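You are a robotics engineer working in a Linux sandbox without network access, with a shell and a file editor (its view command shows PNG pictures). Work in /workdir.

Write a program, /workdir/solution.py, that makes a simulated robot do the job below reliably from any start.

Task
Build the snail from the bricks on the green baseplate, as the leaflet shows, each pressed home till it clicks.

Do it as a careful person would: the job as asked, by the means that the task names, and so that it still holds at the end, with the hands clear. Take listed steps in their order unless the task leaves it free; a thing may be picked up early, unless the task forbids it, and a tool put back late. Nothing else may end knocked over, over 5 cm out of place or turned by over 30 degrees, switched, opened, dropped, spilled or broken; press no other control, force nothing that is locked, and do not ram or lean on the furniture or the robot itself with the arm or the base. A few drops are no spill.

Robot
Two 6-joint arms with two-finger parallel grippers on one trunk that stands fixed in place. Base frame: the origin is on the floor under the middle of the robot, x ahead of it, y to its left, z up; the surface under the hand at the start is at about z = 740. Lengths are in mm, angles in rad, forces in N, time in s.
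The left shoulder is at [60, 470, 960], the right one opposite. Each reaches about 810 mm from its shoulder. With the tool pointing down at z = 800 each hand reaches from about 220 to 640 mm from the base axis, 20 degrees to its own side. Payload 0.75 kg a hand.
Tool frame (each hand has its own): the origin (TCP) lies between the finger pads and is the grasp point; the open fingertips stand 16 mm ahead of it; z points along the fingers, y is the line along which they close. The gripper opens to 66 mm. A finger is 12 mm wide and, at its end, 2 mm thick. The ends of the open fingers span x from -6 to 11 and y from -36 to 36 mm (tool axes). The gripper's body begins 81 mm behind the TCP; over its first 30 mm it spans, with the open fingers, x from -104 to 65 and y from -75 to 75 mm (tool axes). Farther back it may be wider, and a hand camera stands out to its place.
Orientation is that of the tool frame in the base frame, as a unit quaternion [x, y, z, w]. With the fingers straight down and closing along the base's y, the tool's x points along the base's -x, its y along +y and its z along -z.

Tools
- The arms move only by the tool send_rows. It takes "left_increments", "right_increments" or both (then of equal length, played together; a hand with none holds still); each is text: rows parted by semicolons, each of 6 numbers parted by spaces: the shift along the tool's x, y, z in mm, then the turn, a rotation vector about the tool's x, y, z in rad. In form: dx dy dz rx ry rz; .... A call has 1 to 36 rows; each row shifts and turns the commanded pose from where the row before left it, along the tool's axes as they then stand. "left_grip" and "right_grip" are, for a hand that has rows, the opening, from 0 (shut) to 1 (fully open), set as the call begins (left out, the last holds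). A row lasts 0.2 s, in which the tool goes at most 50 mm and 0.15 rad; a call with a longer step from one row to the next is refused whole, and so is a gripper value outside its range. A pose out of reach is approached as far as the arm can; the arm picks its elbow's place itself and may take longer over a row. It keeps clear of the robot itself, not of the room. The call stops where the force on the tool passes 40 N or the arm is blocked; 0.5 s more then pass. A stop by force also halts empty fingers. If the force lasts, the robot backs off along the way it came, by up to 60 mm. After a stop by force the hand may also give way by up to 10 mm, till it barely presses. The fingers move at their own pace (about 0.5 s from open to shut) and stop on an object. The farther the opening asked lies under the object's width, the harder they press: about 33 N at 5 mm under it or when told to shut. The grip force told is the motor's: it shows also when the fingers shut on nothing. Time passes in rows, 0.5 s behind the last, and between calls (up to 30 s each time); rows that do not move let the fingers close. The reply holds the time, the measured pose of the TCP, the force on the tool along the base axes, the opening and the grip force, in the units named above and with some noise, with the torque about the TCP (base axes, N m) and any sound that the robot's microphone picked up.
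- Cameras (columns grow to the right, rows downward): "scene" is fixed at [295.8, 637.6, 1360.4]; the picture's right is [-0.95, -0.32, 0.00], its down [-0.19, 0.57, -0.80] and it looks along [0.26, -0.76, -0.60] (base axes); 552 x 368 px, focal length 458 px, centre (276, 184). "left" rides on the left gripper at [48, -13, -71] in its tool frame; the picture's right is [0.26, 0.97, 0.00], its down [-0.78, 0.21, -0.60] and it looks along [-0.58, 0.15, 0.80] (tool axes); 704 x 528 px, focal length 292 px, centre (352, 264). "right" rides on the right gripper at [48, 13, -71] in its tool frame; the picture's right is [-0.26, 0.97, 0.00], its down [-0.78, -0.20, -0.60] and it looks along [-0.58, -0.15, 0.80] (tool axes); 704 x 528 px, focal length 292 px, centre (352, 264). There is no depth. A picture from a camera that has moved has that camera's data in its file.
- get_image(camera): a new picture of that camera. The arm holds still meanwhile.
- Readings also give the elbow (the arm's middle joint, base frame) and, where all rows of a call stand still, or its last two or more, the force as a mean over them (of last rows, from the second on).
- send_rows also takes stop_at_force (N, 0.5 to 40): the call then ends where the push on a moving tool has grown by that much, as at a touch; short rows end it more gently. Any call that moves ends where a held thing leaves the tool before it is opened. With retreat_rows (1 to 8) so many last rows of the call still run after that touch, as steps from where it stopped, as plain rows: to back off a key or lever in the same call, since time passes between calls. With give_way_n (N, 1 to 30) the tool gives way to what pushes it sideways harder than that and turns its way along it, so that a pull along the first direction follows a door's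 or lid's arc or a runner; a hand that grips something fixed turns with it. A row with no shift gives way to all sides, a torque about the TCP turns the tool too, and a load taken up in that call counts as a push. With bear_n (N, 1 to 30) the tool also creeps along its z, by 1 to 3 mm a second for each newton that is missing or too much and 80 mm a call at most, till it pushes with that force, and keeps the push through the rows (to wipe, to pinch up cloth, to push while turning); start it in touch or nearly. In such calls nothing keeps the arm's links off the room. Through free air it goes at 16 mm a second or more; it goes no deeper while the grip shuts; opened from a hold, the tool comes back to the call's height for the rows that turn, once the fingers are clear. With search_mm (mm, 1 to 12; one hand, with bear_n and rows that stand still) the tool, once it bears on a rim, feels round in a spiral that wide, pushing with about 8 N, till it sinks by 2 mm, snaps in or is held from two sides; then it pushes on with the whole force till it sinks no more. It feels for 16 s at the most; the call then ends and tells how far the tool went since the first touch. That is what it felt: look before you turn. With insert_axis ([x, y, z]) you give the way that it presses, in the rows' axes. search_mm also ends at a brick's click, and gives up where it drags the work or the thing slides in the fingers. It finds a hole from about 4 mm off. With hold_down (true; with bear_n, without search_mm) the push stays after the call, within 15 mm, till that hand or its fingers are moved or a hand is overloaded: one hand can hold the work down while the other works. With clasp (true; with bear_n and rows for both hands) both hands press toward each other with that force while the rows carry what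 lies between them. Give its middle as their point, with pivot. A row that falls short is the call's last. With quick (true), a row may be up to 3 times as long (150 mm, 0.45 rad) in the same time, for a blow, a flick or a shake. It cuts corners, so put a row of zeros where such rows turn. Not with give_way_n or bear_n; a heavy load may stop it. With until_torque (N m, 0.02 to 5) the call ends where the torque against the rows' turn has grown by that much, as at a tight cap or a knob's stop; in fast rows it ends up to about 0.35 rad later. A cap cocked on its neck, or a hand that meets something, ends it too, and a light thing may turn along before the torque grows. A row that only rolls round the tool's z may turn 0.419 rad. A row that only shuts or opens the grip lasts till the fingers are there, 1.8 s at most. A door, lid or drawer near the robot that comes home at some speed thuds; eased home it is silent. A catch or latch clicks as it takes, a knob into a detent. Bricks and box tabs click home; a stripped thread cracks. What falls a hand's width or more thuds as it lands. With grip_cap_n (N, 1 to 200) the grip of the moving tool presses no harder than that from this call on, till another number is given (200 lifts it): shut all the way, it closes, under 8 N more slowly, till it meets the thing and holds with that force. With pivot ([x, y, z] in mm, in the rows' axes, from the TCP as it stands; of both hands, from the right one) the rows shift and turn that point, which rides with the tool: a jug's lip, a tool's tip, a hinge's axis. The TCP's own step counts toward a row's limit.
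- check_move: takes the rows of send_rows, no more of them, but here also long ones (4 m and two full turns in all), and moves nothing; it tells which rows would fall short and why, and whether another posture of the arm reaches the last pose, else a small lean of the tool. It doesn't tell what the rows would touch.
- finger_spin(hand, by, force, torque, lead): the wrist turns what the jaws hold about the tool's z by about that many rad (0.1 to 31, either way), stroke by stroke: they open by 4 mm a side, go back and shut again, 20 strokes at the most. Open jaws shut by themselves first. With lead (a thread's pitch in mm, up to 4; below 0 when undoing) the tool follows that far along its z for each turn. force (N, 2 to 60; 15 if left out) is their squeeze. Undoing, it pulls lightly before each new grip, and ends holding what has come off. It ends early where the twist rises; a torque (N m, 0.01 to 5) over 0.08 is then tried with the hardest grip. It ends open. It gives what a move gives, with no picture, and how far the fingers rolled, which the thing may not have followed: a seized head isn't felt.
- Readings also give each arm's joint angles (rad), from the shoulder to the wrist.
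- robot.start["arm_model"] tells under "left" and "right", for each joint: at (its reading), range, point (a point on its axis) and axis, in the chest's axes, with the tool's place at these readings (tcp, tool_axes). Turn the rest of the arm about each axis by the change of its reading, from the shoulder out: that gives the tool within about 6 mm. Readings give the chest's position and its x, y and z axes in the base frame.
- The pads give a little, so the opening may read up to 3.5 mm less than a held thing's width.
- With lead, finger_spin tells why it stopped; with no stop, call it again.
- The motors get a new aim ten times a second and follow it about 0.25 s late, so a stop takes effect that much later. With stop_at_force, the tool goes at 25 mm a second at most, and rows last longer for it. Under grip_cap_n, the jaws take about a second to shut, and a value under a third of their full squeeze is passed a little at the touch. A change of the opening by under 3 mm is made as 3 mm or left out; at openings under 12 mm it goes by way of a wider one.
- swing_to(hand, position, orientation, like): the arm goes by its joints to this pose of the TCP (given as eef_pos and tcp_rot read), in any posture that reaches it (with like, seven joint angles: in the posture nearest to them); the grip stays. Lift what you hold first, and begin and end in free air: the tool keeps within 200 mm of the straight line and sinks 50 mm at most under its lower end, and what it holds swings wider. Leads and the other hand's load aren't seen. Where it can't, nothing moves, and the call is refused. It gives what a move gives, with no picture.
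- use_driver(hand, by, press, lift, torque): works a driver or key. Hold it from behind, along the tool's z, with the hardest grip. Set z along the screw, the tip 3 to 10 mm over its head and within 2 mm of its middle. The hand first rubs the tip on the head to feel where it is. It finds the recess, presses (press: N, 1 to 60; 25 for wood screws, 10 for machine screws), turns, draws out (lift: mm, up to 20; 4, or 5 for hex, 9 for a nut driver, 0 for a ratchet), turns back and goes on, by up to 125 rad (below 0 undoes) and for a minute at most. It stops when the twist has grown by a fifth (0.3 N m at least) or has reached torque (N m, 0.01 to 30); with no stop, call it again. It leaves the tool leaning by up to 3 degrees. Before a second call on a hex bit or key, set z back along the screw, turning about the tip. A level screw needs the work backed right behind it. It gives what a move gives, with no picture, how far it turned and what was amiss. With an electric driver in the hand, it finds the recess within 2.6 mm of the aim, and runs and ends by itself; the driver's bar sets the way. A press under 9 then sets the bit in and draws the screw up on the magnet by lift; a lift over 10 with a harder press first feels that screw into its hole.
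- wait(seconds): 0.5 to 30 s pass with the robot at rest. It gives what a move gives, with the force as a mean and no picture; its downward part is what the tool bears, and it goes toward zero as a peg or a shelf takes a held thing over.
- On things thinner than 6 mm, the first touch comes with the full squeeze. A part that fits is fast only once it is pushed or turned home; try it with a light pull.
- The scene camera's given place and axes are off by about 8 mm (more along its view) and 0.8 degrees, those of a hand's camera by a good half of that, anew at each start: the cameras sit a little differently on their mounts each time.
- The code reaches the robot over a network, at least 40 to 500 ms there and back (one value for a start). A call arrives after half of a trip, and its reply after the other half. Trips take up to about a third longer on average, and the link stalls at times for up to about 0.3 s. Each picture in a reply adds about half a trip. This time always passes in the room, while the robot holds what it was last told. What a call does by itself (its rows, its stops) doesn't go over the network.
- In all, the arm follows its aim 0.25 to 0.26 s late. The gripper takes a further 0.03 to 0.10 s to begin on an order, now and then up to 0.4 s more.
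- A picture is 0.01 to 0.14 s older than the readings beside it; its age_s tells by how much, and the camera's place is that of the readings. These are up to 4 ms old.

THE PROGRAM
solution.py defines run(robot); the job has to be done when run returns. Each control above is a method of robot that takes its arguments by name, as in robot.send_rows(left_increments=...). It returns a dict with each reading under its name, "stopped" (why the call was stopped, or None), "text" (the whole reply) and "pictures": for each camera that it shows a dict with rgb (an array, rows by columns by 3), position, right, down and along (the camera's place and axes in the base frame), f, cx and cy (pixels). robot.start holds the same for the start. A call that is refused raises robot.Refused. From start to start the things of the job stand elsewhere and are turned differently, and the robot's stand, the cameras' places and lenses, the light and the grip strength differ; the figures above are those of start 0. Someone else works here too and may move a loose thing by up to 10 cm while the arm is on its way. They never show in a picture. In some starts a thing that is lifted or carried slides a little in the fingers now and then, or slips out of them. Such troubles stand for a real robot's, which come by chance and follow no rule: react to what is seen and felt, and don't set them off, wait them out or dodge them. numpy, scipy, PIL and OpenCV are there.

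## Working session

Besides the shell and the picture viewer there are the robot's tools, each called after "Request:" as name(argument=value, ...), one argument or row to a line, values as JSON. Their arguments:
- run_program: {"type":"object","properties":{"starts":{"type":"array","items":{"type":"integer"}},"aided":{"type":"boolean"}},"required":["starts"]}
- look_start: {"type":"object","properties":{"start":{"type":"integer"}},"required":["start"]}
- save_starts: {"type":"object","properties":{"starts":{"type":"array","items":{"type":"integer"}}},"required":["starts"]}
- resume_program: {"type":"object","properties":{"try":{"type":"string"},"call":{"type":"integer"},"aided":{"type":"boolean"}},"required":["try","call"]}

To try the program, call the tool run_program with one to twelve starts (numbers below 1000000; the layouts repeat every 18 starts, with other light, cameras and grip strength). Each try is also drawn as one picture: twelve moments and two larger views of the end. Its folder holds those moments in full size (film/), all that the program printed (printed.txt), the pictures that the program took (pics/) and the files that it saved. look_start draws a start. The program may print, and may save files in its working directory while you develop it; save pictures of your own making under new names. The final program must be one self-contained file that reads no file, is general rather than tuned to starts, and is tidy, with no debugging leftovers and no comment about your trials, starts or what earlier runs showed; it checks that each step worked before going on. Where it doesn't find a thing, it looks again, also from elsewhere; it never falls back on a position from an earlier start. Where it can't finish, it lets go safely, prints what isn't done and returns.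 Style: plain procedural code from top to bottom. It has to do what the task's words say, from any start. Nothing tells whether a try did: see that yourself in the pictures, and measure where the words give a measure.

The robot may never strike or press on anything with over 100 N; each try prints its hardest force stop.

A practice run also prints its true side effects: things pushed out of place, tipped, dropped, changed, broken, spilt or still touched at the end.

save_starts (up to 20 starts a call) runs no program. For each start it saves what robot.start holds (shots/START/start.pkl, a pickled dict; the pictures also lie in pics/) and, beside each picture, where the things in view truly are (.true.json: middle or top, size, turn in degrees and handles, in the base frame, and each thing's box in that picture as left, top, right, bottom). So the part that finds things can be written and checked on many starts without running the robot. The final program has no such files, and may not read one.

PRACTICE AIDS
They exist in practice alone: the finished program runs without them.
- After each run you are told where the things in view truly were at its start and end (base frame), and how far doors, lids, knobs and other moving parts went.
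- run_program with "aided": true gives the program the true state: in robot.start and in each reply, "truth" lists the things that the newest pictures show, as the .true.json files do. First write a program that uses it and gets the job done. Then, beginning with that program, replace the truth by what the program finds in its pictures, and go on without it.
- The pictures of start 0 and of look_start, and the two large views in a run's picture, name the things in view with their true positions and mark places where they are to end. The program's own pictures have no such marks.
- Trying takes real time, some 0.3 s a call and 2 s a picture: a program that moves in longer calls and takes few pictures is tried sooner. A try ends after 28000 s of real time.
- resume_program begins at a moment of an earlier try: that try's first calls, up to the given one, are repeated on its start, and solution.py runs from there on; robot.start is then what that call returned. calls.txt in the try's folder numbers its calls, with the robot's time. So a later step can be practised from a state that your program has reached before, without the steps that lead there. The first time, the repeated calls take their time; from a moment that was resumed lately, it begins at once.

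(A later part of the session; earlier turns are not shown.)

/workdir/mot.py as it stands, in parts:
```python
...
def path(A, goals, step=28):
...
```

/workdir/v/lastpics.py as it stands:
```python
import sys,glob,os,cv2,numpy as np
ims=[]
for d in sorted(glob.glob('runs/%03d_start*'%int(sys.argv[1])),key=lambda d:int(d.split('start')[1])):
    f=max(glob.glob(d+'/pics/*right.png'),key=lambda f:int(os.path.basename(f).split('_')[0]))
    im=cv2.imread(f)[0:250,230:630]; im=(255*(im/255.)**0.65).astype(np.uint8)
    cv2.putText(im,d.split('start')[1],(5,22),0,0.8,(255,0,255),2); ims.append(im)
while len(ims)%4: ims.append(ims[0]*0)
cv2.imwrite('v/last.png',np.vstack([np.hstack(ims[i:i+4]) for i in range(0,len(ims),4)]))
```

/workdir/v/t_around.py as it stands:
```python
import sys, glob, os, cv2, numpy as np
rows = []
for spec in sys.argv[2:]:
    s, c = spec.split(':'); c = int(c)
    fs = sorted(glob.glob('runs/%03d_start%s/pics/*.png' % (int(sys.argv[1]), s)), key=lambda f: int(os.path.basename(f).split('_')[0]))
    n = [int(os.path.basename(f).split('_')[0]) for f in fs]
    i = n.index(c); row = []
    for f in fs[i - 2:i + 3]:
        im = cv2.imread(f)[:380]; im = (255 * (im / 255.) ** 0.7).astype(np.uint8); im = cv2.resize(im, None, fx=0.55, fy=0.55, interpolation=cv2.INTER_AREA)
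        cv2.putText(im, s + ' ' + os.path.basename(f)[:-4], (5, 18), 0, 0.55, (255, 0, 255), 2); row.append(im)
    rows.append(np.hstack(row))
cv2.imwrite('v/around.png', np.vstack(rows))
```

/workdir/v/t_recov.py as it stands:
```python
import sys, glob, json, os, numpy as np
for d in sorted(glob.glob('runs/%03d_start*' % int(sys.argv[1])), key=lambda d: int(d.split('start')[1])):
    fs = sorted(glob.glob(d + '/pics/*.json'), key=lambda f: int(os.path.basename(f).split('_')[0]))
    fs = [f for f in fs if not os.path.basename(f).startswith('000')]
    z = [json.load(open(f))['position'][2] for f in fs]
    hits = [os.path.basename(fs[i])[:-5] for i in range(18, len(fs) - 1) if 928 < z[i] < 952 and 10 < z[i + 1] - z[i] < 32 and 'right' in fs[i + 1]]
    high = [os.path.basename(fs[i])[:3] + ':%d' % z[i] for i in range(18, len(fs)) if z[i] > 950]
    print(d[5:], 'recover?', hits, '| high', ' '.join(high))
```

View /workdir/v/last.png

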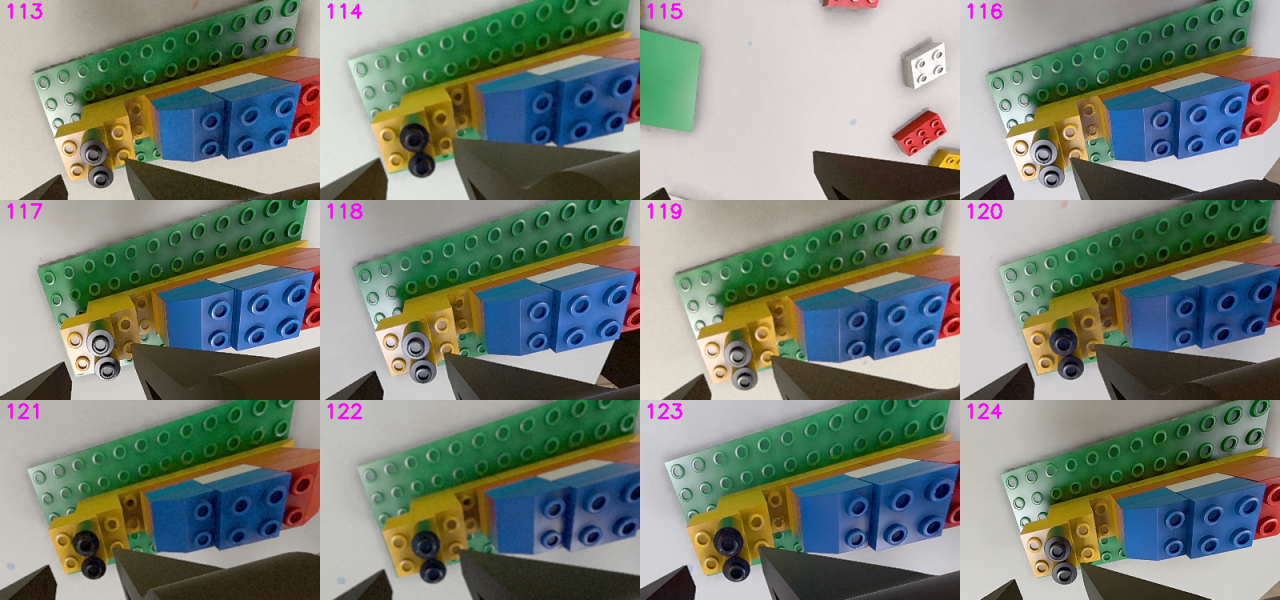

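Request:
run_program(
  starts=[125,126,127,128,129,130,131,132,133,134,135,136],
  aided=false,
)

```text
start 125: the program ran to its end; ended at 1569 s after 1068 calls; force stops 0; side effects: none; picture: runs/053_start125/film.png
truly, at the start (base frame, mm): green base plate middle [463.0, -24.0, 745.0], turned 57.0 degrees; yellow two-by-two sloped brick middle [458.0, -177.0, 752.0], turned 165.0 degrees; yellow two-by-four brick middle [295.0, -91.0, 752.0], turned -59.0 degrees; yellow two-by-four brick middle [385.0, -250.0, 752.0], turned 159.0 degrees; red two-by-three brick middle [278.0, 283.0, 752.0], turned 177.0 degrees; red two-by-three brick middle [299.0, -180.0, 752.0], turned 40.0 degrees; yellow two-by-two brick middle [551.0, 228.0, 752.0], turned -161.0 degrees; red two-by-two brick middle [367.0, 238.0, 752.0], turned -96.0 degrees; white two-by-two brick middle [537.0, -279.0, 752.0], turned -161.0 degrees; blue two-by-two brick middle [333.0, 118.0, 752.0], turned -171.0 degrees; yellow two-by-three brick middle [344.0, -349.0, 752.0], turned 25.0 degrees; red two-by-two sloped brick middle [464.0, 223.0, 752.0], turned -22.0 degrees; blue two-by-two brick middle [306.0, 189.0, 752.0], turned 3.0 degrees; blue two-by-two sloped brick middle [535.0, -218.0, 752.0], turned 75.0 degrees; blue two-by-two building plate middle [298.0, -285.0, 745.0], turned -109.0 degrees; yellow two-by-two building plate middle [547.0, -410.0, 745.0], turned 42.0 degrees
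truly, at the end (base frame, mm): green base plate middle [417.0, -213.0, 745.0], turned 36.0 degrees; yellow two-by-two sloped brick middle [353.0, -260.0, 758.0], turned -144.0 degrees; yellow two-by-four brick middle [443.0, -194.0, 758.0], turned -144.0 degrees; red two-by-three brick middle [410.0, -217.0, 777.0], turned -144.0 degrees; red two-by-three brick middle [372.0, -246.0, 777.0], turned 36.0 degrees; yellow two-by-two brick middle [456.0, -184.0, 777.0], turned 126.0 degrees; blue two-by-two brick middle [417.0, -212.0, 797.0], turned -144.0 degrees; yellow two-by-three brick middle [462.0, -179.0, 796.0], turned 36.0 degrees; blue two-by-two sloped brick middle [417.0, -212.0, 816.0], turned 36.0 degrees; blue two-by-two building plate middle [391.0, -232.0, 829.0], turned -144.0 degrees; yellow two-by-two building plate middle [469.0, -175.0, 809.0], turned 36.0 degrees; black round brick middle [467.0, -186.0, 822.0], turned 157.0 degrees; black round brick middle [457.0, -173.0, 822.0], turned -164.0 degrees; post knob middle [297.0, -510.0, 750.0], turned 0.0 degrees; toadstool flat middle [365.0, -595.0, 774.0], turned -90.0 degrees; post knob middle [297.0, -566.0, 750.0], turned 0.0 degrees

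start 126: the program ran to its end; ended at 1773 s after 1169 calls; force stops 1, the hardest at 42 N; side effects: none; picture: runs/053_start126/film.png
truly, at the start (base frame, mm): green base plate middle [528.0, -85.0, 745.0], turned 89.0 degrees; yellow two-by-two sloped brick middle [422.0, -338.0, 752.0], turned -4.0 degrees; yellow two-by-four brick middle [396.0, 85.0, 752.0], turned -80.0 degrees; yellow two-by-four brick middle [510.0, -346.0, 752.0], turned 68.0 degrees; red two-by-three brick middle [485.0, 58.0, 752.0], turned 89.0 degrees; red two-by-three brick middle [432.0, -50.0, 752.0], turned 151.0 degrees; yellow two-by-two brick middle [497.0, 224.0, 752.0], turned 24.0 degrees; red two-by-two brick middle [369.0, -30.0, 752.0], turned 168.0 degrees; white two-by-two brick middle [533.0, -262.0, 752.0], turned 180.0 degrees; blue two-by-two brick middle [494.0, 169.0, 752.0], turned -98.0 degrees; yellow two-by-three brick middle [671.0, -372.0, 752.0], turned 66.0 degrees; red two-by-two sloped brick middle [537.0, 72.0, 752.0], turned -157.0 degrees; blue two-by-two brick middle [679.0, 220.0, 752.0], turned -57.0 degrees; blue two-by-two sloped brick middle [642.0, -100.0, 752.0], turned -23.0 degrees; blue two-by-two building plate middle [602.0, -225.0, 745.0], turned 7.0 degrees; yellow two-by-two building plate middle [389.0, -152.0, 745.0], turned -83.0 degrees
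truly, at the end (base frame, mm): green base plate middle [455.0, -260.0, 745.0], turned 64.0 degrees; yellow two-by-two sloped brick middle [421.0, -332.0, 758.0], turned -116.0 degrees; yellow two-by-four brick middle [441.0, -289.0, 758.0], turned 64.0 degrees; red two-by-three brick middle [431.0, -311.0, 777.0], turned -116.0 degrees; red two-by-two brick middle [427.0, -318.0, 797.0], turned 154.0 degrees; yellow two-by-three brick middle [479.0, -210.0, 797.0], turned 64.0 degrees; red two-by-two sloped brick middle [427.0, -318.0, 816.0], turned -116.0 degrees; blue two-by-two sloped brick middle [455.0, -260.0, 816.0], turned 64.0 degrees; blue two-by-two building plate middle [441.0, -289.0, 829.0], turned 64.0 degrees; yellow two-by-two building plate middle [483.0, -203.0, 809.0], turned -26.0 degrees; black round brick middle [472.0, -206.0, 822.0], turned -153.0 degrees; black round brick middle [487.0, -213.0, 822.0], turned 138.0 degrees; post knob middle [397.0, -560.0, 750.0], turned 0.0 degrees; post knob middle [397.0, -616.0, 750.0], turned 0.0 degrees; toadstool flat middle [465.0, -645.0, 774.0], turned -90.0 degrees; post knob middle [397.0, -672.0, 750.0], turned 0.0 degrees

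start 127: the program ran to its end; ended at 1828 s after 1008 calls; force stops 0; side effects: none; picture: runs/053_start127/film.png
truly, at the start (base frame, mm): green base plate middle [467.0, -149.0, 745.0], turned 89.0 degrees; yellow two-by-two sloped brick middle [342.0, -320.0, 752.0], turned -16.0 degrees; yellow two-by-four brick middle [430.0, 50.0, 752.0], turned -180.0 degrees; yellow two-by-four brick middle [610.0, -422.0, 752.0], turned 105.0 degrees; red two-by-three brick middle [513.0, 121.0, 752.0], turned -82.0 degrees; red two-by-three brick middle [501.0, -395.0, 752.0], turned 80.0 degrees; yellow two-by-two brick middle [354.0, -172.0, 752.0], turned -29.0 degrees; red two-by-two brick middle [372.0, 129.0, 752.0], turned -12.0 degrees; white two-by-two brick middle [481.0, -472.0, 752.0], turned -92.0 degrees; blue two-by-two brick middle [371.0, -91.0, 752.0], turned -164.0 degrees; yellow two-by-three brick middle [575.0, -312.0, 752.0], turned 86.0 degrees; red two-by-two sloped brick middle [501.0, 6.0, 752.0], turned 18.0 degrees; blue two-by-two brick middle [388.0, 197.0, 752.0], turned 80.0 degrees; blue two-by-two sloped brick middle [565.0, -191.0, 752.0], turned 34.0 degrees; blue two-by-two building plate middle [347.0, -388.0, 745.0], turned -43.0 degrees; yellow two-by-two building plate middle [564.0, -22.0, 745.0], turned -89.0 degrees
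truly, at the end (base frame, mm): green base plate middle [435.0, -234.0, 745.0], turned 67.0 degrees; yellow two-by-two sloped brick middle [404.0, -307.0, 758.0], turned -113.0 degrees; yellow two-by-four brick middle [423.0, -263.0, 758.0], turned -113.0 degrees; red two-by-three brick middle [414.0, -285.0, 777.0], turned 67.0 degrees; red two-by-two brick middle [411.0, -293.0, 797.0], turned -113.0 degrees; white two-by-two brick middle [423.0, -263.0, 797.0], turned -23.0 degrees; yellow two-by-three brick middle [457.0, -182.0, 797.0], turned -113.0 degrees; red two-by-two sloped brick middle [411.0, -293.0, 816.0], turned -113.0 degrees; blue two-by-two brick middle [423.0, -263.0, 816.0], turned -23.0 degrees; blue two-by-two sloped brick middle [435.0, -234.0, 816.0], turned 67.0 degrees; blue two-by-two building plate middle [423.0, -263.0, 829.0], turned -23.0 degrees; black round brick middle [465.0, -185.0, 822.0], turned -93.0 degrees; post knob middle [347.0, -610.0, 750.0], turned 0.0 degrees; post knob middle [347.0, -666.0, 750.0], turned 0.0 degrees; toadstool flat middle [415.0, -695.0, 774.0], turned -90.0 degrees; fir tree flat middle [548.0, -645.0, 801.0], turned -90.0 degrees

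start 128: the program ran to its end; ended at 1721 s after 1019 calls; force stops 1, the hardest at 40 N; side effects: none; picture: runs/053_start128/film.png
truly, at the start (base frame, mm): green base plate middle [515.0, -185.0, 745.0], turned 83.0 degrees; yellow two-by-two sloped brick middle [652.0, -256.0, 752.0], turned -5.0 degrees; yellow two-by-four brick middle [452.0, 80.0, 752.0], turned -146.0 degrees; yellow two-by-four brick middle [505.0, -399.0, 752.0], turned 173.0 degrees; red two-by-three brick middle [393.0, 160.0, 752.0], turned 134.0 degrees; red two-by-three brick middle [630.0, -75.0, 752.0], turned -106.0 degrees; yellow two-by-two brick middle [480.0, -45.0, 752.0], turned -117.0 degrees; red two-by-two brick middle [593.0, 132.0, 752.0], turned -103.0 degrees; white two-by-two brick middle [635.0, -337.0, 752.0], turned 104.0 degrees; blue two-by-two brick middle [555.0, -39.0, 752.0], turned -155.0 degrees; yellow two-by-three brick middle [400.0, -26.0, 752.0], turned 84.0 degrees; red two-by-two sloped brick middle [389.0, -127.0, 752.0], turned -13.0 degrees; blue two-by-two brick middle [566.0, 20.0, 752.0], turned 113.0 degrees; blue two-by-two sloped brick middle [563.0, -452.0, 752.0], turned -3.0 degrees; blue two-by-two building plate middle [423.0, -489.0, 745.0], turned 0.0 degrees; yellow two-by-two building plate middle [388.0, -289.0, 745.0], turned -146.0 degrees
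truly, at the end (base frame, mm): green base plate middle [448.0, -264.0, 745.0], turned 64.0 degrees; yellow two-by-two sloped brick middle [413.0, -336.0, 758.0], turned -116.0 degrees; yellow two-by-four brick middle [462.0, -235.0, 758.0], turned -116.0 degrees; yellow two-by-four brick middle [434.0, -292.0, 758.0], turned -116.0 degrees; red two-by-three brick middle [444.0, -271.0, 777.0], turned -116.0 degrees; red two-by-three brick middle [424.0, -314.0, 777.0], turned 64.0 degrees; yellow two-by-two brick middle [469.0, -220.0, 777.0], turned -116.0 degrees; red two-by-two brick middle [420.0, -321.0, 797.0], turned -116.0 degrees; white two-by-two brick middle [434.0, -293.0, 797.0], turned 154.0 degrees; blue two-by-two brick middle [448.0, -264.0, 797.0], turned -116.0 degrees; yellow two-by-three brick middle [472.0, -213.0, 796.0], turned 64.0 degrees; red two-by-two sloped brick middle [420.0, -321.0, 816.0], turned -116.0 degrees; blue two-by-two brick middle [434.0, -293.0, 816.0], turned 154.0 degrees; blue two-by-two sloped brick middle [448.0, -264.0, 816.0], turned 64.0 degrees; blue two-by-two building plate middle [434.0, -293.0, 829.0], turned 64.0 degrees; yellow two-by-two building plate middle [476.0, -206.0, 809.0], turned -115.0 degrees

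start 129: the program ran to its end; ended at 1594 s after 1067 calls; force stops 1, the hardest at 40 N; side effects: none; picture: runs/053_start129/film.png
truly, at the start (base frame, mm): green base plate middle [485.0, -11.0, 745.0], turned 171.0 degrees; yellow two-by-two sloped brick middle [363.0, -122.0, 752.0], turned -141.0 degrees; yellow two-by-four brick middle [487.0, 119.0, 752.0], turned 114.0 degrees; yellow two-by-four brick middle [379.0, -248.0, 752.0], turned 108.0 degrees; red two-by-three brick middle [627.0, 193.0, 752.0], turned -49.0 degrees; red two-by-three brick middle [293.0, -187.0, 752.0], turned 103.0 degrees; yellow two-by-two brick middle [419.0, 100.0, 752.0], turned -177.0 degrees; red two-by-two brick middle [424.0, -178.0, 752.0], turned 101.0 degrees; white two-by-two brick middle [417.0, -329.0, 752.0], turned -171.0 degrees; blue two-by-two brick middle [292.0, 180.0, 752.0], turned 125.0 degrees; yellow two-by-three brick middle [443.0, -111.0, 752.0], turned 4.0 degrees; red two-by-two sloped brick middle [319.0, 34.0, 752.0], turned -148.0 degrees; blue two-by-two brick middle [382.0, 236.0, 752.0], turned -178.0 degrees; blue two-by-two sloped brick middle [320.0, -398.0, 752.0], turned 2.0 degrees; blue two-by-two building plate middle [526.0, -120.0, 745.0], turned 151.0 degrees; yellow two-by-two building plate middle [476.0, -233.0, 745.0], turned 75.0 degrees
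truly, at the end (base frame, mm): green base plate middle [423.0, -210.0, 745.0], turned -145.0 degrees; yellow two-by-two sloped brick middle [357.0, -256.0, 758.0], turned -145.0 degrees; yellow two-by-four brick middle [449.0, -192.0, 758.0], turned 35.0 degrees; yellow two-by-four brick middle [397.0, -229.0, 758.0], turned 35.0 degrees; red two-by-three brick middle [416.0, -215.0, 777.0], turned -145.0 degrees; red two-by-three brick middle [377.0, -242.0, 777.0], turned 35.0 degrees; yellow two-by-two brick middle [463.0, -183.0, 777.0], turned -145.0 degrees; red two-by-two brick middle [370.0, -247.0, 797.0], turned 125.0 degrees; white two-by-two brick middle [397.0, -229.0, 797.0], turned -145.0 degrees; blue two-by-two brick middle [423.0, -210.0, 797.0], turned 125.0 degrees; yellow two-by-three brick middle [469.0, -179.0, 797.0], turned 35.0 degrees; red two-by-two sloped brick middle [370.0, -247.0, 816.0], turned -145.0 degrees; blue two-by-two brick middle [396.0, -228.0, 816.0], turned -145.0 degrees; blue two-by-two sloped brick middle [423.0, -210.0, 816.0], turned 35.0 degrees; blue two-by-two building plate middle [396.0, -228.0, 829.0], turned 125.0 degrees; yellow two-by-two building plate middle [476.0, -174.0, 809.0], turned 125.0 degrees

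start 130: the program ran to its end; ended at 1420 s after 923 calls; force stops 0; side effects: none; picture: runs/053_start130/film.png
truly, at the start (base frame, mm): green base plate middle [424.0, -53.0, 745.0], turned -85.0 degrees; yellow two-by-two sloped brick middle [364.0, -323.0, 752.0], turned 32.0 degrees; yellow two-by-four brick middle [285.0, 72.0, 752.0], turned -92.0 degrees; yellow two-by-four brick middle [416.0, -461.0, 752.0], turned 62.0 degrees; red two-by-three brick middle [296.0, -28.0, 752.0], turned 166.0 degrees; red two-by-three brick middle [294.0, -323.0, 752.0], turned 61.0 degrees; yellow two-by-two brick middle [481.0, 148.0, 752.0], turned -27.0 degrees; red two-by-two brick middle [522.0, -126.0, 752.0], turned -144.0 degrees; white two-by-two brick middle [318.0, -243.0, 752.0], turned -33.0 degrees; blue two-by-two brick middle [367.0, 178.0, 752.0], turned 118.0 degrees; yellow two-by-three brick middle [296.0, -122.0, 752.0], turned 21.0 degrees; red two-by-two sloped brick middle [506.0, 89.0, 752.0], turned 32.0 degrees; blue two-by-two brick middle [419.0, 101.0, 752.0], turned 88.0 degrees; blue two-by-two sloped brick middle [300.0, -461.0, 752.0], turned 164.0 degrees; blue two-by-two building plate middle [531.0, -253.0, 745.0], turned -91.0 degrees; yellow two-by-two building plate middle [417.0, -207.0, 745.0], turned -122.0 degrees
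truly, at the end (base frame, mm): green base plate middle [426.0, -243.0, 745.0], turned -114.0 degrees; yellow two-by-two sloped brick middle [393.0, -316.0, 758.0], turned -114.0 degrees; yellow two-by-four brick middle [439.0, -214.0, 758.0], turned -114.0 degrees; yellow two-by-four brick middle [413.0, -273.0, 758.0], turned 66.0 degrees; red two-by-three brick middle [423.0, -251.0, 777.0], turned -115.0 degrees; red two-by-three brick middle [403.0, -294.0, 777.0], turned 65.0 degrees; yellow two-by-two brick middle [446.0, -200.0, 777.0], turned -24.0 degrees; red two-by-two brick middle [400.0, -302.0, 797.0], turned 155.0 degrees; white two-by-two brick middle [413.0, -273.0, 797.0], turned -25.0 degrees; blue two-by-two brick middle [413.0, -273.0, 816.0], turned 155.0 degrees; yellow two-by-three brick middle [450.0, -192.0, 797.0], turned 66.0 degrees; red two-by-two sloped brick middle [400.0, -302.0, 816.0], turned -114.0 degrees; blue two-by-two brick middle [426.0, -244.0, 797.0], turned 156.0 degrees; blue two-by-two sloped brick middle [426.0, -244.0, 816.0], turned 66.0 degrees; blue two-by-two building plate middle [413.0, -273.0, 829.0], turned 66.0 degrees; yellow two-by-two building plate middle [453.0, -185.0, 809.0], turned -114.0 degrees

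start 131: the program ran to its end; ended at 1499 s after 1049 calls; force stops 1, the hardest at 40 N; side effects: none; picture: runs/053_start131/film.png
truly, at the start (base frame, mm): green base plate middle [517.0, -57.0, 745.0], turned 33.0 degrees; yellow two-by-two sloped brick middle [478.0, -217.0, 752.0], turned -136.0 degrees; yellow two-by-four brick middle [336.0, 107.0, 752.0], turned 95.0 degrees; yellow two-by-four brick middle [304.0, -180.0, 752.0], turned -86.0 degrees; red two-by-three brick middle [552.0, 213.0, 752.0], turned 87.0 degrees; red two-by-three brick middle [374.0, 28.0, 752.0], turned 100.0 degrees; yellow two-by-two brick middle [532.0, 83.0, 752.0], turned 31.0 degrees; red two-by-two brick middle [277.0, 53.0, 752.0], turned 164.0 degrees; white two-by-two brick middle [384.0, -186.0, 752.0], turned 52.0 degrees; blue two-by-two brick middle [313.0, -40.0, 752.0], turned -141.0 degrees; yellow two-by-three brick middle [403.0, -414.0, 752.0], turned -162.0 degrees; red two-by-two sloped brick middle [482.0, 168.0, 752.0], turned -158.0 degrees; blue two-by-two brick middle [418.0, 100.0, 752.0], turned -88.0 degrees; blue two-by-two sloped brick middle [368.0, -122.0, 752.0], turned -86.0 degrees; blue two-by-two building plate middle [321.0, -308.0, 745.0], turned 85.0 degrees; yellow two-by-two building plate middle [309.0, -102.0, 745.0], turned -59.0 degrees
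truly, at the end (base frame, mm): green base plate middle [459.0, -262.0, 745.0], turned 63.0 degrees; yellow two-by-two sloped brick middle [422.0, -333.0, 758.0], turned -117.0 degrees; yellow two-by-four brick middle [473.0, -233.0, 758.0], turned 63.0 degrees; yellow two-by-four brick middle [444.0, -290.0, 758.0], turned -117.0 degrees; red two-by-three brick middle [433.0, -312.0, 777.0], turned 63.0 degrees; yellow two-by-two brick middle [481.0, -219.0, 777.0], turned 63.0 degrees; red two-by-two brick middle [430.0, -319.0, 797.0], turned 153.0 degrees; yellow two-by-three brick middle [484.0, -212.0, 797.0], turned -117.0 degrees; red two-by-two sloped brick middle [430.0, -319.0, 816.0], turned -117.0 degrees; blue two-by-two building plate middle [444.0, -291.0, 829.0], turned 153.0 degrees; black round brick middle [491.0, -216.0, 822.0], turned 26.0 degrees; post knob middle [297.0, -560.0, 750.0], turned 0.0 degrees; fir tree flat middle [498.0, -595.0, 801.0], turned -90.0 degrees; toadstool flat middle [365.0, -645.0, 774.0], turned -90.0 degrees; hill flat middle [430.0, -645.0, 773.0], turned -90.0 degrees; scenery stand middle [470.0, -645.0, 749.0], turned -90.0 degrees

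start 132: the program ran to its end; ended at 1860 s after 1203 calls; force stops 1, the hardest at 41 N; side effects: none; picture: runs/053_start132/film.png
truly, at the start (base frame, mm): green base plate middle [482.0, -71.0, 745.0], turned 91.0 degrees; yellow two-by-two sloped brick middle [618.0, -119.0, 752.0], turned -164.0 degrees; yellow two-by-four brick middle [494.0, 208.0, 752.0], turned -1.0 degrees; yellow two-by-four brick middle [364.0, -224.0, 752.0], turned -173.0 degrees; red two-by-three brick middle [566.0, 130.0, 752.0], turned -159.0 degrees; red two-by-three brick middle [446.0, -243.0, 752.0], turned -23.0 degrees; yellow two-by-two brick middle [340.0, 183.0, 752.0], turned 44.0 degrees; red two-by-two brick middle [354.0, 60.0, 752.0], turned 139.0 degrees; white two-by-two brick middle [532.0, -315.0, 752.0], turned -73.0 degrees; blue two-by-two brick middle [485.0, 98.0, 752.0], turned -19.0 degrees; yellow two-by-three brick middle [371.0, -156.0, 752.0], turned -164.0 degrees; red two-by-two sloped brick middle [599.0, -52.0, 752.0], turned 156.0 degrees; blue two-by-two brick middle [625.0, 219.0, 752.0], turned 143.0 degrees; blue two-by-two sloped brick middle [384.0, -92.0, 752.0], turned 49.0 degrees; blue two-by-two building plate middle [551.0, -256.0, 745.0], turned -82.0 degrees; yellow two-by-two building plate middle [474.0, -402.0, 745.0], turned 89.0 degrees
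truly, at the end (base frame, mm): green base plate middle [441.0, -248.0, 745.0], turned 65.0 degrees; yellow two-by-two sloped brick middle [407.0, -320.0, 758.0], turned -115.0 degrees; yellow two-by-four brick middle [427.0, -277.0, 758.0], turned -115.0 degrees; red two-by-three brick middle [417.0, -299.0, 777.0], turned -115.0 degrees; red two-by-two brick middle [414.0, -306.0, 797.0], turned 155.0 degrees; red two-by-two sloped brick middle [414.0, -306.0, 816.0], turned -115.0 degrees; black round brick middle [472.0, -201.0, 822.0], turned 172.0 degrees; post knob middle [347.0, -560.0, 750.0], turned 0.0 degrees; post knob middle [347.0, -616.0, 750.0], turned 0.0 degrees; toadstool flat middle [415.0, -645.0, 774.0], turned -90.0 degrees; fir tree flat middle [548.0, -595.0, 801.0], turned -90.0 degrees; hill flat middle [480.0, -645.0, 773.0], turned -90.0 degrees; post knob middle [347.0, -672.0, 750.0], turned 0.0 degrees; scenery stand middle [520.0, -645.0, 749.0], turned -90.0 degrees; apple tree flat middle [547.0, -695.0, 800.0], turned -90.0 degrees; castle backdrop middle [622.0, -645.0, 808.0], turned -90.0 degrees

start 133: the program ran to its end; ended at 1576 s after 925 calls; force stops 1, the hardest at 40 N; side effects: none; picture: runs/053_start133/film.png
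truly, at the start (base frame, mm): green base plate middle [517.0, -205.0, 745.0], turned -109.0 degrees; yellow two-by-two sloped brick middle [611.0, -447.0, 752.0], turned 162.0 degrees; yellow two-by-four brick middle [465.0, 52.0, 752.0], turned -85.0 degrees; yellow two-by-four brick middle [427.0, -507.0, 752.0], turned -103.0 degrees; red two-by-three brick middle [439.0, -30.0, 752.0], turned -31.0 degrees; red two-by-three brick middle [329.0, -185.0, 752.0], turned -80.0 degrees; yellow two-by-two brick middle [428.0, 135.0, 752.0], turned 98.0 degrees; red two-by-two brick middle [532.0, 95.0, 752.0], turned -105.0 degrees; white two-by-two brick middle [372.0, -76.0, 752.0], turned 134.0 degrees; blue two-by-two brick middle [318.0, -20.0, 752.0], turned 80.0 degrees; yellow two-by-three brick middle [391.0, -316.0, 752.0], turned 61.0 degrees; red two-by-two sloped brick middle [362.0, 191.0, 752.0], turned 151.0 degrees; blue two-by-two brick middle [360.0, 127.0, 752.0], turned -164.0 degrees; blue two-by-two sloped brick middle [327.0, -267.0, 752.0], turned -30.0 degrees; blue two-by-two building plate middle [477.0, -402.0, 745.0], turned -78.0 degrees; yellow two-by-two building plate middle [547.0, -449.0, 745.0], turned -102.0 degrees
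truly, at the end (base frame, mm): green base plate middle [462.0, -268.0, 745.0], turned -118.0 degrees; yellow two-by-two sloped brick middle [425.0, -338.0, 758.0], turned -118.0 degrees; yellow two-by-four brick middle [476.0, -239.0, 758.0], turned -118.0 degrees; yellow two-by-four brick middle [447.0, -296.0, 758.0], turned -118.0 degrees; red two-by-three brick middle [458.0, -275.0, 777.0], turned 62.0 degrees; red two-by-three brick middle [436.0, -317.0, 777.0], turned -118.0 degrees; yellow two-by-two brick middle [484.0, -225.0, 777.0], turned 152.0 degrees; red two-by-two brick middle [432.0, -324.0, 797.0], turned -118.0 degrees; white two-by-two brick middle [447.0, -296.0, 797.0], turned 152.0 degrees; blue two-by-two brick middle [462.0, -268.0, 797.0], turned 62.0 degrees; yellow two-by-three brick middle [488.0, -218.0, 796.0], turned 62.0 degrees; red two-by-two sloped brick middle [432.0, -324.0, 816.0], turned -118.0 degrees; blue two-by-two brick middle [447.0, -296.0, 816.0], turned -118.0 degrees; blue two-by-two sloped brick middle [462.0, -268.0, 816.0], turned 62.0 degrees; blue two-by-two building plate middle [447.0, -296.0, 829.0], turned -118.0 degrees; yellow two-by-two building plate middle [491.0, -211.0, 809.0], turned -28.0 degrees

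start 134: the program ran to its end; ended at 1553 s after 1087 calls; force stops 1, the hardest at 40 N; side effects: none; picture: runs/053_start134/film.png
truly, at the start (base frame, mm): green base plate middle [530.0, -49.0, 745.0], turned 175.0 degrees; yellow two-by-two sloped brick middle [574.0, -332.0, 752.0], turned 154.0 degrees; yellow two-by-four brick middle [517.0, 57.0, 752.0], turned -89.0 degrees; yellow two-by-four brick middle [408.0, -249.0, 752.0], turned 60.0 degrees; red two-by-three brick middle [361.0, 198.0, 752.0], turned 77.0 degrees; red two-by-three brick middle [445.0, -462.0, 752.0], turned 124.0 degrees; yellow two-by-two brick middle [522.0, 159.0, 752.0], turned -2.0 degrees; red two-by-two brick middle [383.0, -136.0, 752.0], turned -39.0 degrees; white two-by-two brick middle [304.0, -118.0, 752.0], turned -5.0 degrees; blue two-by-two brick middle [282.0, -4.0, 752.0], turned -155.0 degrees; yellow two-by-three brick middle [328.0, -258.0, 752.0], turned 120.0 degrees; red two-by-two sloped brick middle [316.0, -66.0, 752.0], turned -4.0 degrees; blue two-by-two brick middle [394.0, 20.0, 752.0], turned -55.0 degrees; blue two-by-two sloped brick middle [531.0, -156.0, 752.0], turned -70.0 degrees; blue two-by-two building plate middle [509.0, -266.0, 745.0], turned -69.0 degrees; yellow two-by-two building plate middle [312.0, -407.0, 745.0], turned -89.0 degrees
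truly, at the end (base frame, mm): green base plate middle [419.0, -198.0, 745.0], turned -149.0 degrees; yellow two-by-two sloped brick middle [350.0, -240.0, 758.0], turned -149.0 degrees; yellow two-by-four brick middle [446.0, -182.0, 758.0], turned -149.0 degrees; yellow two-by-four brick middle [391.0, -215.0, 758.0], turned 31.0 degrees; red two-by-three brick middle [412.0, -202.0, 777.0], turned 31.0 degrees; red two-by-three brick middle [371.0, -227.0, 777.0], turned -149.0 degrees; yellow two-by-two brick middle [460.0, -173.0, 777.0], turned -59.0 degrees; red two-by-two brick middle [364.0, -231.0, 797.0], turned -59.0 degrees; white two-by-two brick middle [391.0, -215.0, 797.0], turned -59.0 degrees; blue two-by-two brick middle [418.0, -198.0, 797.0], turned -149.0 degrees; yellow two-by-three brick middle [466.0, -169.0, 796.0], turned 31.0 degrees; red two-by-two sloped brick middle [364.0, -231.0, 816.0], turned -149.0 degrees; blue two-by-two brick middle [391.0, -215.0, 816.0], turned -59.0 degrees; blue two-by-two sloped brick middle [418.0, -198.0, 816.0], turned 31.0 degrees; blue two-by-two building plate middle [391.0, -215.0, 829.0], turned -59.0 degrees; black round brick middle [470.0, -176.0, 822.0], turned 169.0 degrees

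start 135: the program ran to its end; ended at 1655 s after 1069 calls; force stops 0; side effects: none; picture: runs/053_start135/film.png
truly, at the start (base frame, mm): green base plate middle [547.0, -5.0, 745.0], turned 174.0 degrees; yellow two-by-two sloped brick middle [516.0, -487.0, 752.0], turned 162.0 degrees; yellow two-by-four brick middle [357.0, -118.0, 752.0], turned 44.0 degrees; yellow two-by-four brick middle [338.0, -420.0, 752.0], turned 99.0 degrees; red two-by-three brick middle [480.0, -104.0, 752.0], turned -49.0 degrees; red two-by-three brick middle [446.0, -289.0, 752.0], turned 175.0 degrees; yellow two-by-two brick middle [617.0, 98.0, 752.0], turned 167.0 degrees; red two-by-two brick middle [361.0, 81.0, 752.0], turned 54.0 degrees; white two-by-two brick middle [546.0, -191.0, 752.0], turned 83.0 degrees; blue two-by-two brick middle [451.0, 159.0, 752.0], turned -48.0 degrees; yellow two-by-three brick middle [487.0, -216.0, 752.0], turned -13.0 degrees; red two-by-two sloped brick middle [482.0, 94.0, 752.0], turned -81.0 degrees; blue two-by-two brick middle [336.0, -22.0, 752.0], turned 68.0 degrees; blue two-by-two sloped brick middle [615.0, -244.0, 752.0], turned -5.0 degrees; blue two-by-two building plate middle [463.0, -352.0, 745.0], turned 12.0 degrees; yellow two-by-two building plate middle [337.0, -245.0, 745.0], turned 126.0 degrees
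truly, at the end (base frame, mm): green base plate middle [457.0, -249.0, 745.0], turned 174.0 degrees; yellow two-by-two sloped brick middle [378.0, -241.0, 758.0], turned 174.0 degrees; yellow two-by-four brick middle [489.0, -253.0, 758.0], turned -6.0 degrees; yellow two-by-four brick middle [426.0, -246.0, 758.0], turned -6.0 degrees; red two-by-three brick middle [449.0, -248.0, 777.0], turned 174.0 degrees; red two-by-three brick middle [402.0, -243.0, 777.0], turned 174.0 degrees; yellow two-by-two brick middle [505.0, -254.0, 777.0], turned 84.0 degrees; red two-by-two brick middle [394.0, -242.0, 796.0], turned -6.0 degrees; white two-by-two brick middle [426.0, -246.0, 797.0], turned 84.0 degrees; blue two-by-two brick middle [425.0, -246.0, 816.0], turned -96.0 degrees; yellow two-by-three brick middle [513.0, -255.0, 797.0], turned 174.0 degrees; blue two-by-two brick middle [457.0, -249.0, 797.0], turned -6.0 degrees; blue two-by-two sloped brick middle [457.0, -249.0, 816.0], turned -6.0 degrees; blue two-by-two building plate middle [425.0, -246.0, 829.0], turned -6.0 degrees; yellow two-by-two building plate middle [521.0, -256.0, 809.0], turned 174.0 degrees; black round brick middle [514.0, -247.0, 822.0], turned 79.0 degrees

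start 136: the program ran to its end; ended at 1571 s after 1151 calls; force stops 0; side effects: none; picture: runs/053_start136/film.png
truly, at the start (base frame, mm): green base plate middle [379.0, -121.0, 745.0], turned 12.0 degrees; yellow two-by-two sloped brick middle [327.0, -483.0, 752.0], turned -25.0 degrees; yellow two-by-four brick middle [380.0, 126.0, 752.0], turned -4.0 degrees; yellow two-by-four brick middle [364.0, -328.0, 752.0], turned -134.0 degrees; red two-by-three brick middle [536.0, 96.0, 752.0], turned 6.0 degrees; red two-by-three brick middle [534.0, -97.0, 752.0], turned 162.0 degrees; yellow two-by-two brick middle [515.0, 164.0, 752.0], turned -58.0 degrees; red two-by-two brick middle [400.0, -7.0, 752.0], turned -146.0 degrees; white two-by-two brick middle [422.0, -236.0, 752.0], turned -82.0 degrees; blue two-by-two brick middle [490.0, -234.0, 752.0], turned 152.0 degrees; yellow two-by-three brick middle [315.0, -235.0, 752.0], turned -107.0 degrees; red two-by-two sloped brick middle [269.0, 61.0, 752.0], turned -98.0 degrees; blue two-by-two brick middle [402.0, 187.0, 752.0], turned 67.0 degrees; blue two-by-two sloped brick middle [455.0, -414.0, 752.0], turned 79.0 degrees; blue two-by-two building plate middle [491.0, -485.0, 745.0], turned 10.0 degrees; yellow two-by-two building plate middle [514.0, -296.0, 745.0], turned 89.0 degrees
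truly, at the end (base frame, mm): green base plate middle [357.0, -142.0, 745.0], turned 13.0 degrees; yellow two-by-two sloped brick middle [279.0, -160.0, 758.0], turned -167.0 degrees; yellow two-by-four brick middle [388.0, -135.0, 758.0], turned -167.0 degrees; yellow two-by-four brick middle [326.0, -150.0, 758.0], turned -167.0 degrees; red two-by-three brick middle [349.0, -144.0, 777.0], turned -167.0 degrees; red two-by-three brick middle [302.0, -155.0, 777.0], turned 13.0 degrees; yellow two-by-two brick middle [404.0, -131.0, 777.0], turned -77.0 degrees; red two-by-two brick middle [295.0, -157.0, 797.0], turned -167.0 degrees; white two-by-two brick middle [326.0, -150.0, 796.0], turned -77.0 degrees; blue two-by-two brick middle [357.0, -142.0, 797.0], turned 103.0 degrees; yellow two-by-three brick middle [412.0, -130.0, 797.0], turned -167.0 degrees; red two-by-two sloped brick middle [295.0, -157.0, 816.0], turned -167.0 degrees; blue two-by-two brick middle [326.0, -150.0, 816.0], turned 103.0 degrees; blue two-by-two sloped brick middle [357.0, -142.0, 816.0], turned 13.0 degrees; blue two-by-two building plate middle [326.0, -150.0, 828.0], turned 13.0 degrees; yellow two-by-two building plate middle [419.0, -128.0, 809.0], turned 13.0 degrees
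```

```bash
cd /workdir; md5sum solution.py old/final_053.py; cat runs/053_start*/printed.txt | wc -c; python v/lastpics.py 053; python -c "
import cv2; im=cv2.imread('v/last.png'); cv2.imwrite('v/last.png', cv2.resize(im,None,fx=.8,fy=.8,interpolation=cv2.INTER_AREA))"; python v/t_recov.py 53 | cut -d'|' -f1 | grep -v "\[\]"
```

```text
fe36a9af3b4e76d9a877e3d4a4e5c826  solution.py
fe36a9af3b4e76d9a877e3d4a4e5c826  old/final_053.py
0
053_start129 recover? ['212_right'] 
053_start131 recover? ['101_right', '859_right'] 
053_start132 recover? ['103_right'] 
053_start134 recover? ['083_right'] 
```

View /workdir/v/last.png

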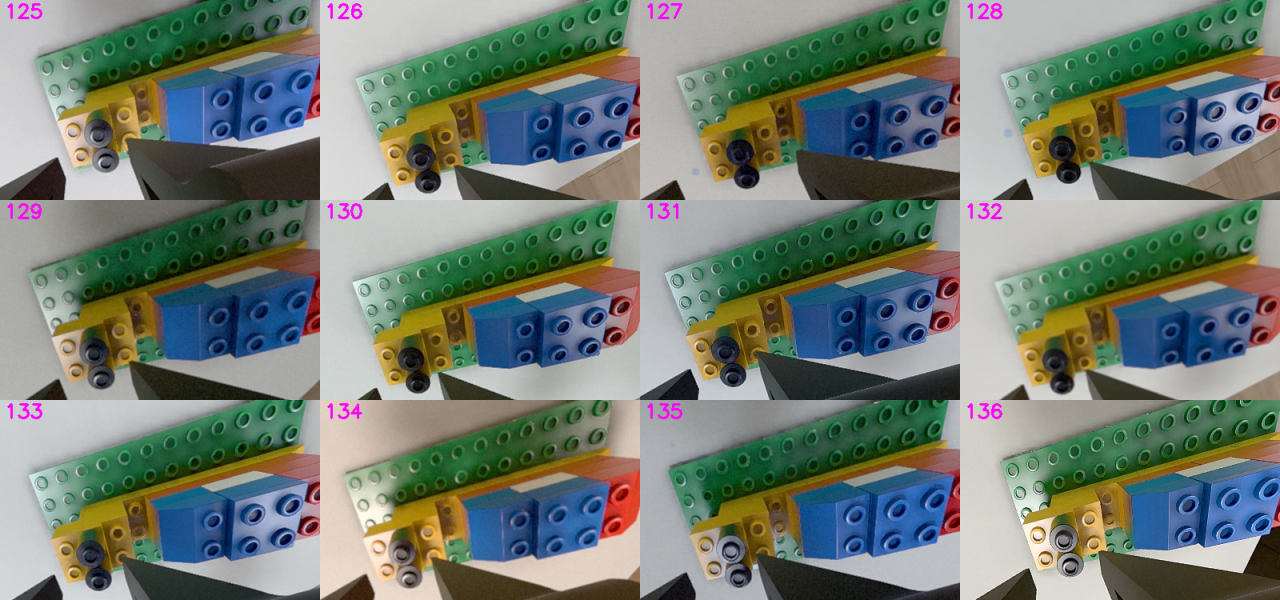

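```bash
cd /workdir && python v/t_around.py 53 129:212 131:101 131:859 132:103 134:83 && python -c "
import cv2; im=cv2.imread('v/around.png'); cv2.imwrite('v/around.png', cv2.resize(im,None,fx=.8,fy=.8,interpolation=cv2.INTER_AREA))"
```

```text
(no output)
```

View /workdir/v/around.png

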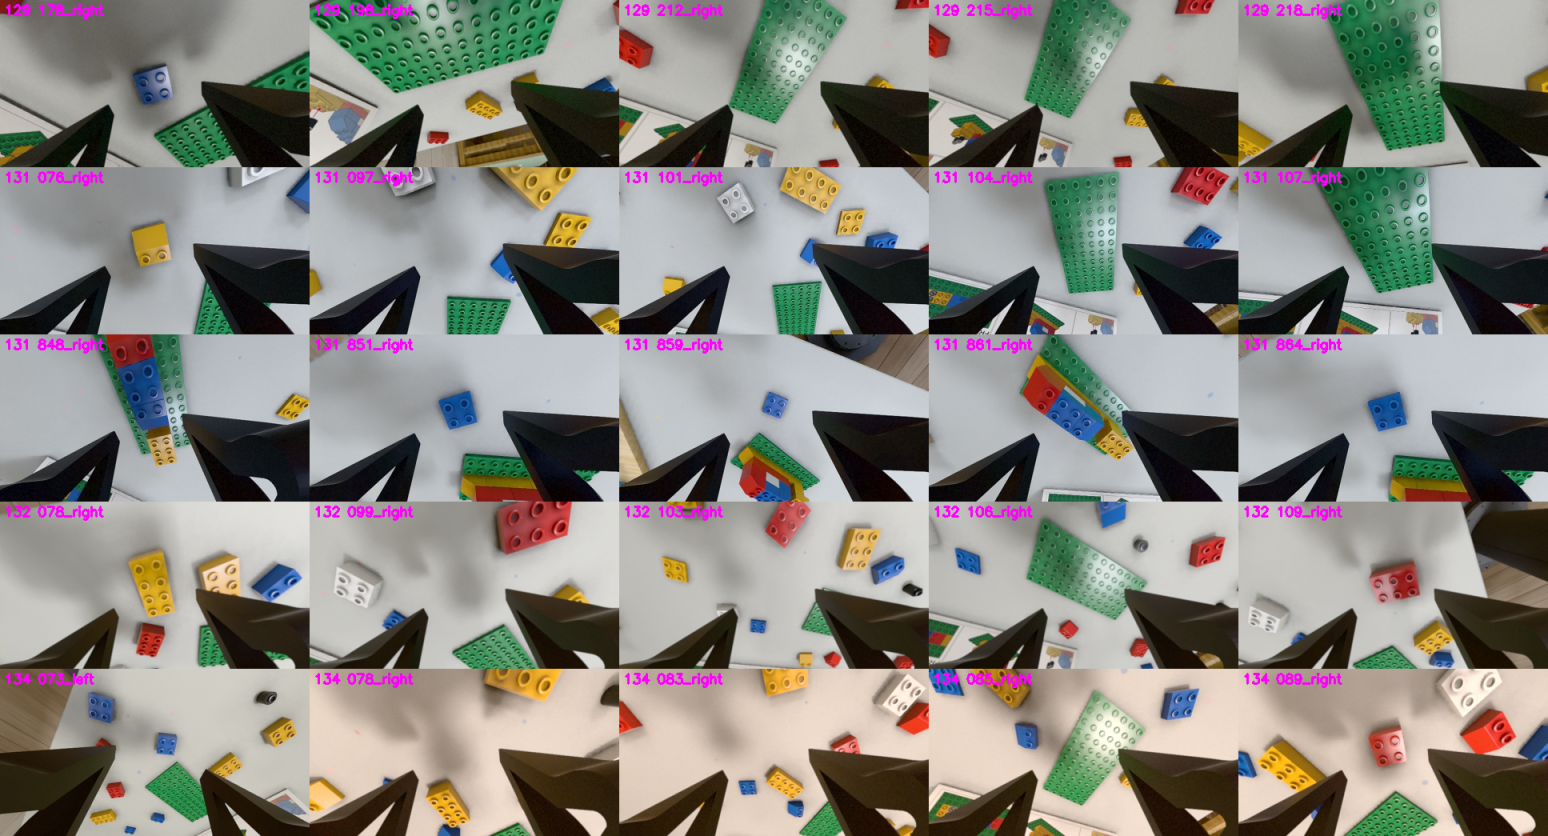

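```bash
cd /workdir && python - <<'EOF'
import glob, os
L = [l.split() for l in open('runs/053_start129/calls.txt')]
pics = sorted(int(os.path.basename(f).split('_')[0]) for f in glob.glob('runs/053_start129/pics/*.png') if not os.path.basename(f).startswith('000'))
gets = [i for i, l in enumerate(L) if l[3] == 'get_image']
a, b = gets[pics.index(196)], gets[pics.index(218)]
print(' '.join('%s:%.1fs:%s' % (L[i][0], float(L[i][1]) - float(L[i-1][1]), L[i][3][:4]) for i in range(a - 1, b + 14)))
EOF
```

```text
Traceback (most recent call last):
  File "<stdin>", line 5, in <module>
ValueError: 196 is not in list
```

```bash
cd /workdir && python - <<'EOF'
import glob, os
L = [l.split() for l in open('runs/053_start129/calls.txt')]
pics = sorted(int(os.path.basename(f).split('_')[0]) for f in glob.glob('runs/053_start129/pics/*.png') if not os.path.basename(f).startswith('000'))
gets = [i for i, l in enumerate(L) if l[3] == 'get_image']
k = pics.index(212); print(pics[k-2:k+5])
print(' '.join('%s:%.1fs:%s' % (L[i][0], float(L[i][1]) - float(L[i-1][1]), L[i][3][:4]) for i in range(gets[k-1] - 1, gets[k+3] + 2)))
EOF
```

```text
[178, 198, 212, 215, 218, 231, 234]
171:0.8s:swin 172:0.1s:get_ 173:1.9s:send 174:1.2s:send 175:1.5s:send 176:1.8s:send 177:2.5s:send 178:1.7s:send 179:1.2s:send 180:1.8s:send 181:1.2s:send 182:1.2s:send 183:1.2s:send 184:4.7s:send 185:0.1s:get_ 186:2.4s:send 187:0.1s:get_ 188:7.2s:send 189:0.8s:swin 190:0.1s:get_ 191:2.0s:send 192:1.3s:send 193:1.2s:send 194:1.8s:send 195:4.0s:send 196:1.6s:send 197:1.6s:send 198:1.5s:send 199:1.8s:send 200:1.4s:send 201:1.6s:send 202:0.2s:get_ 203:4.2s:send
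```

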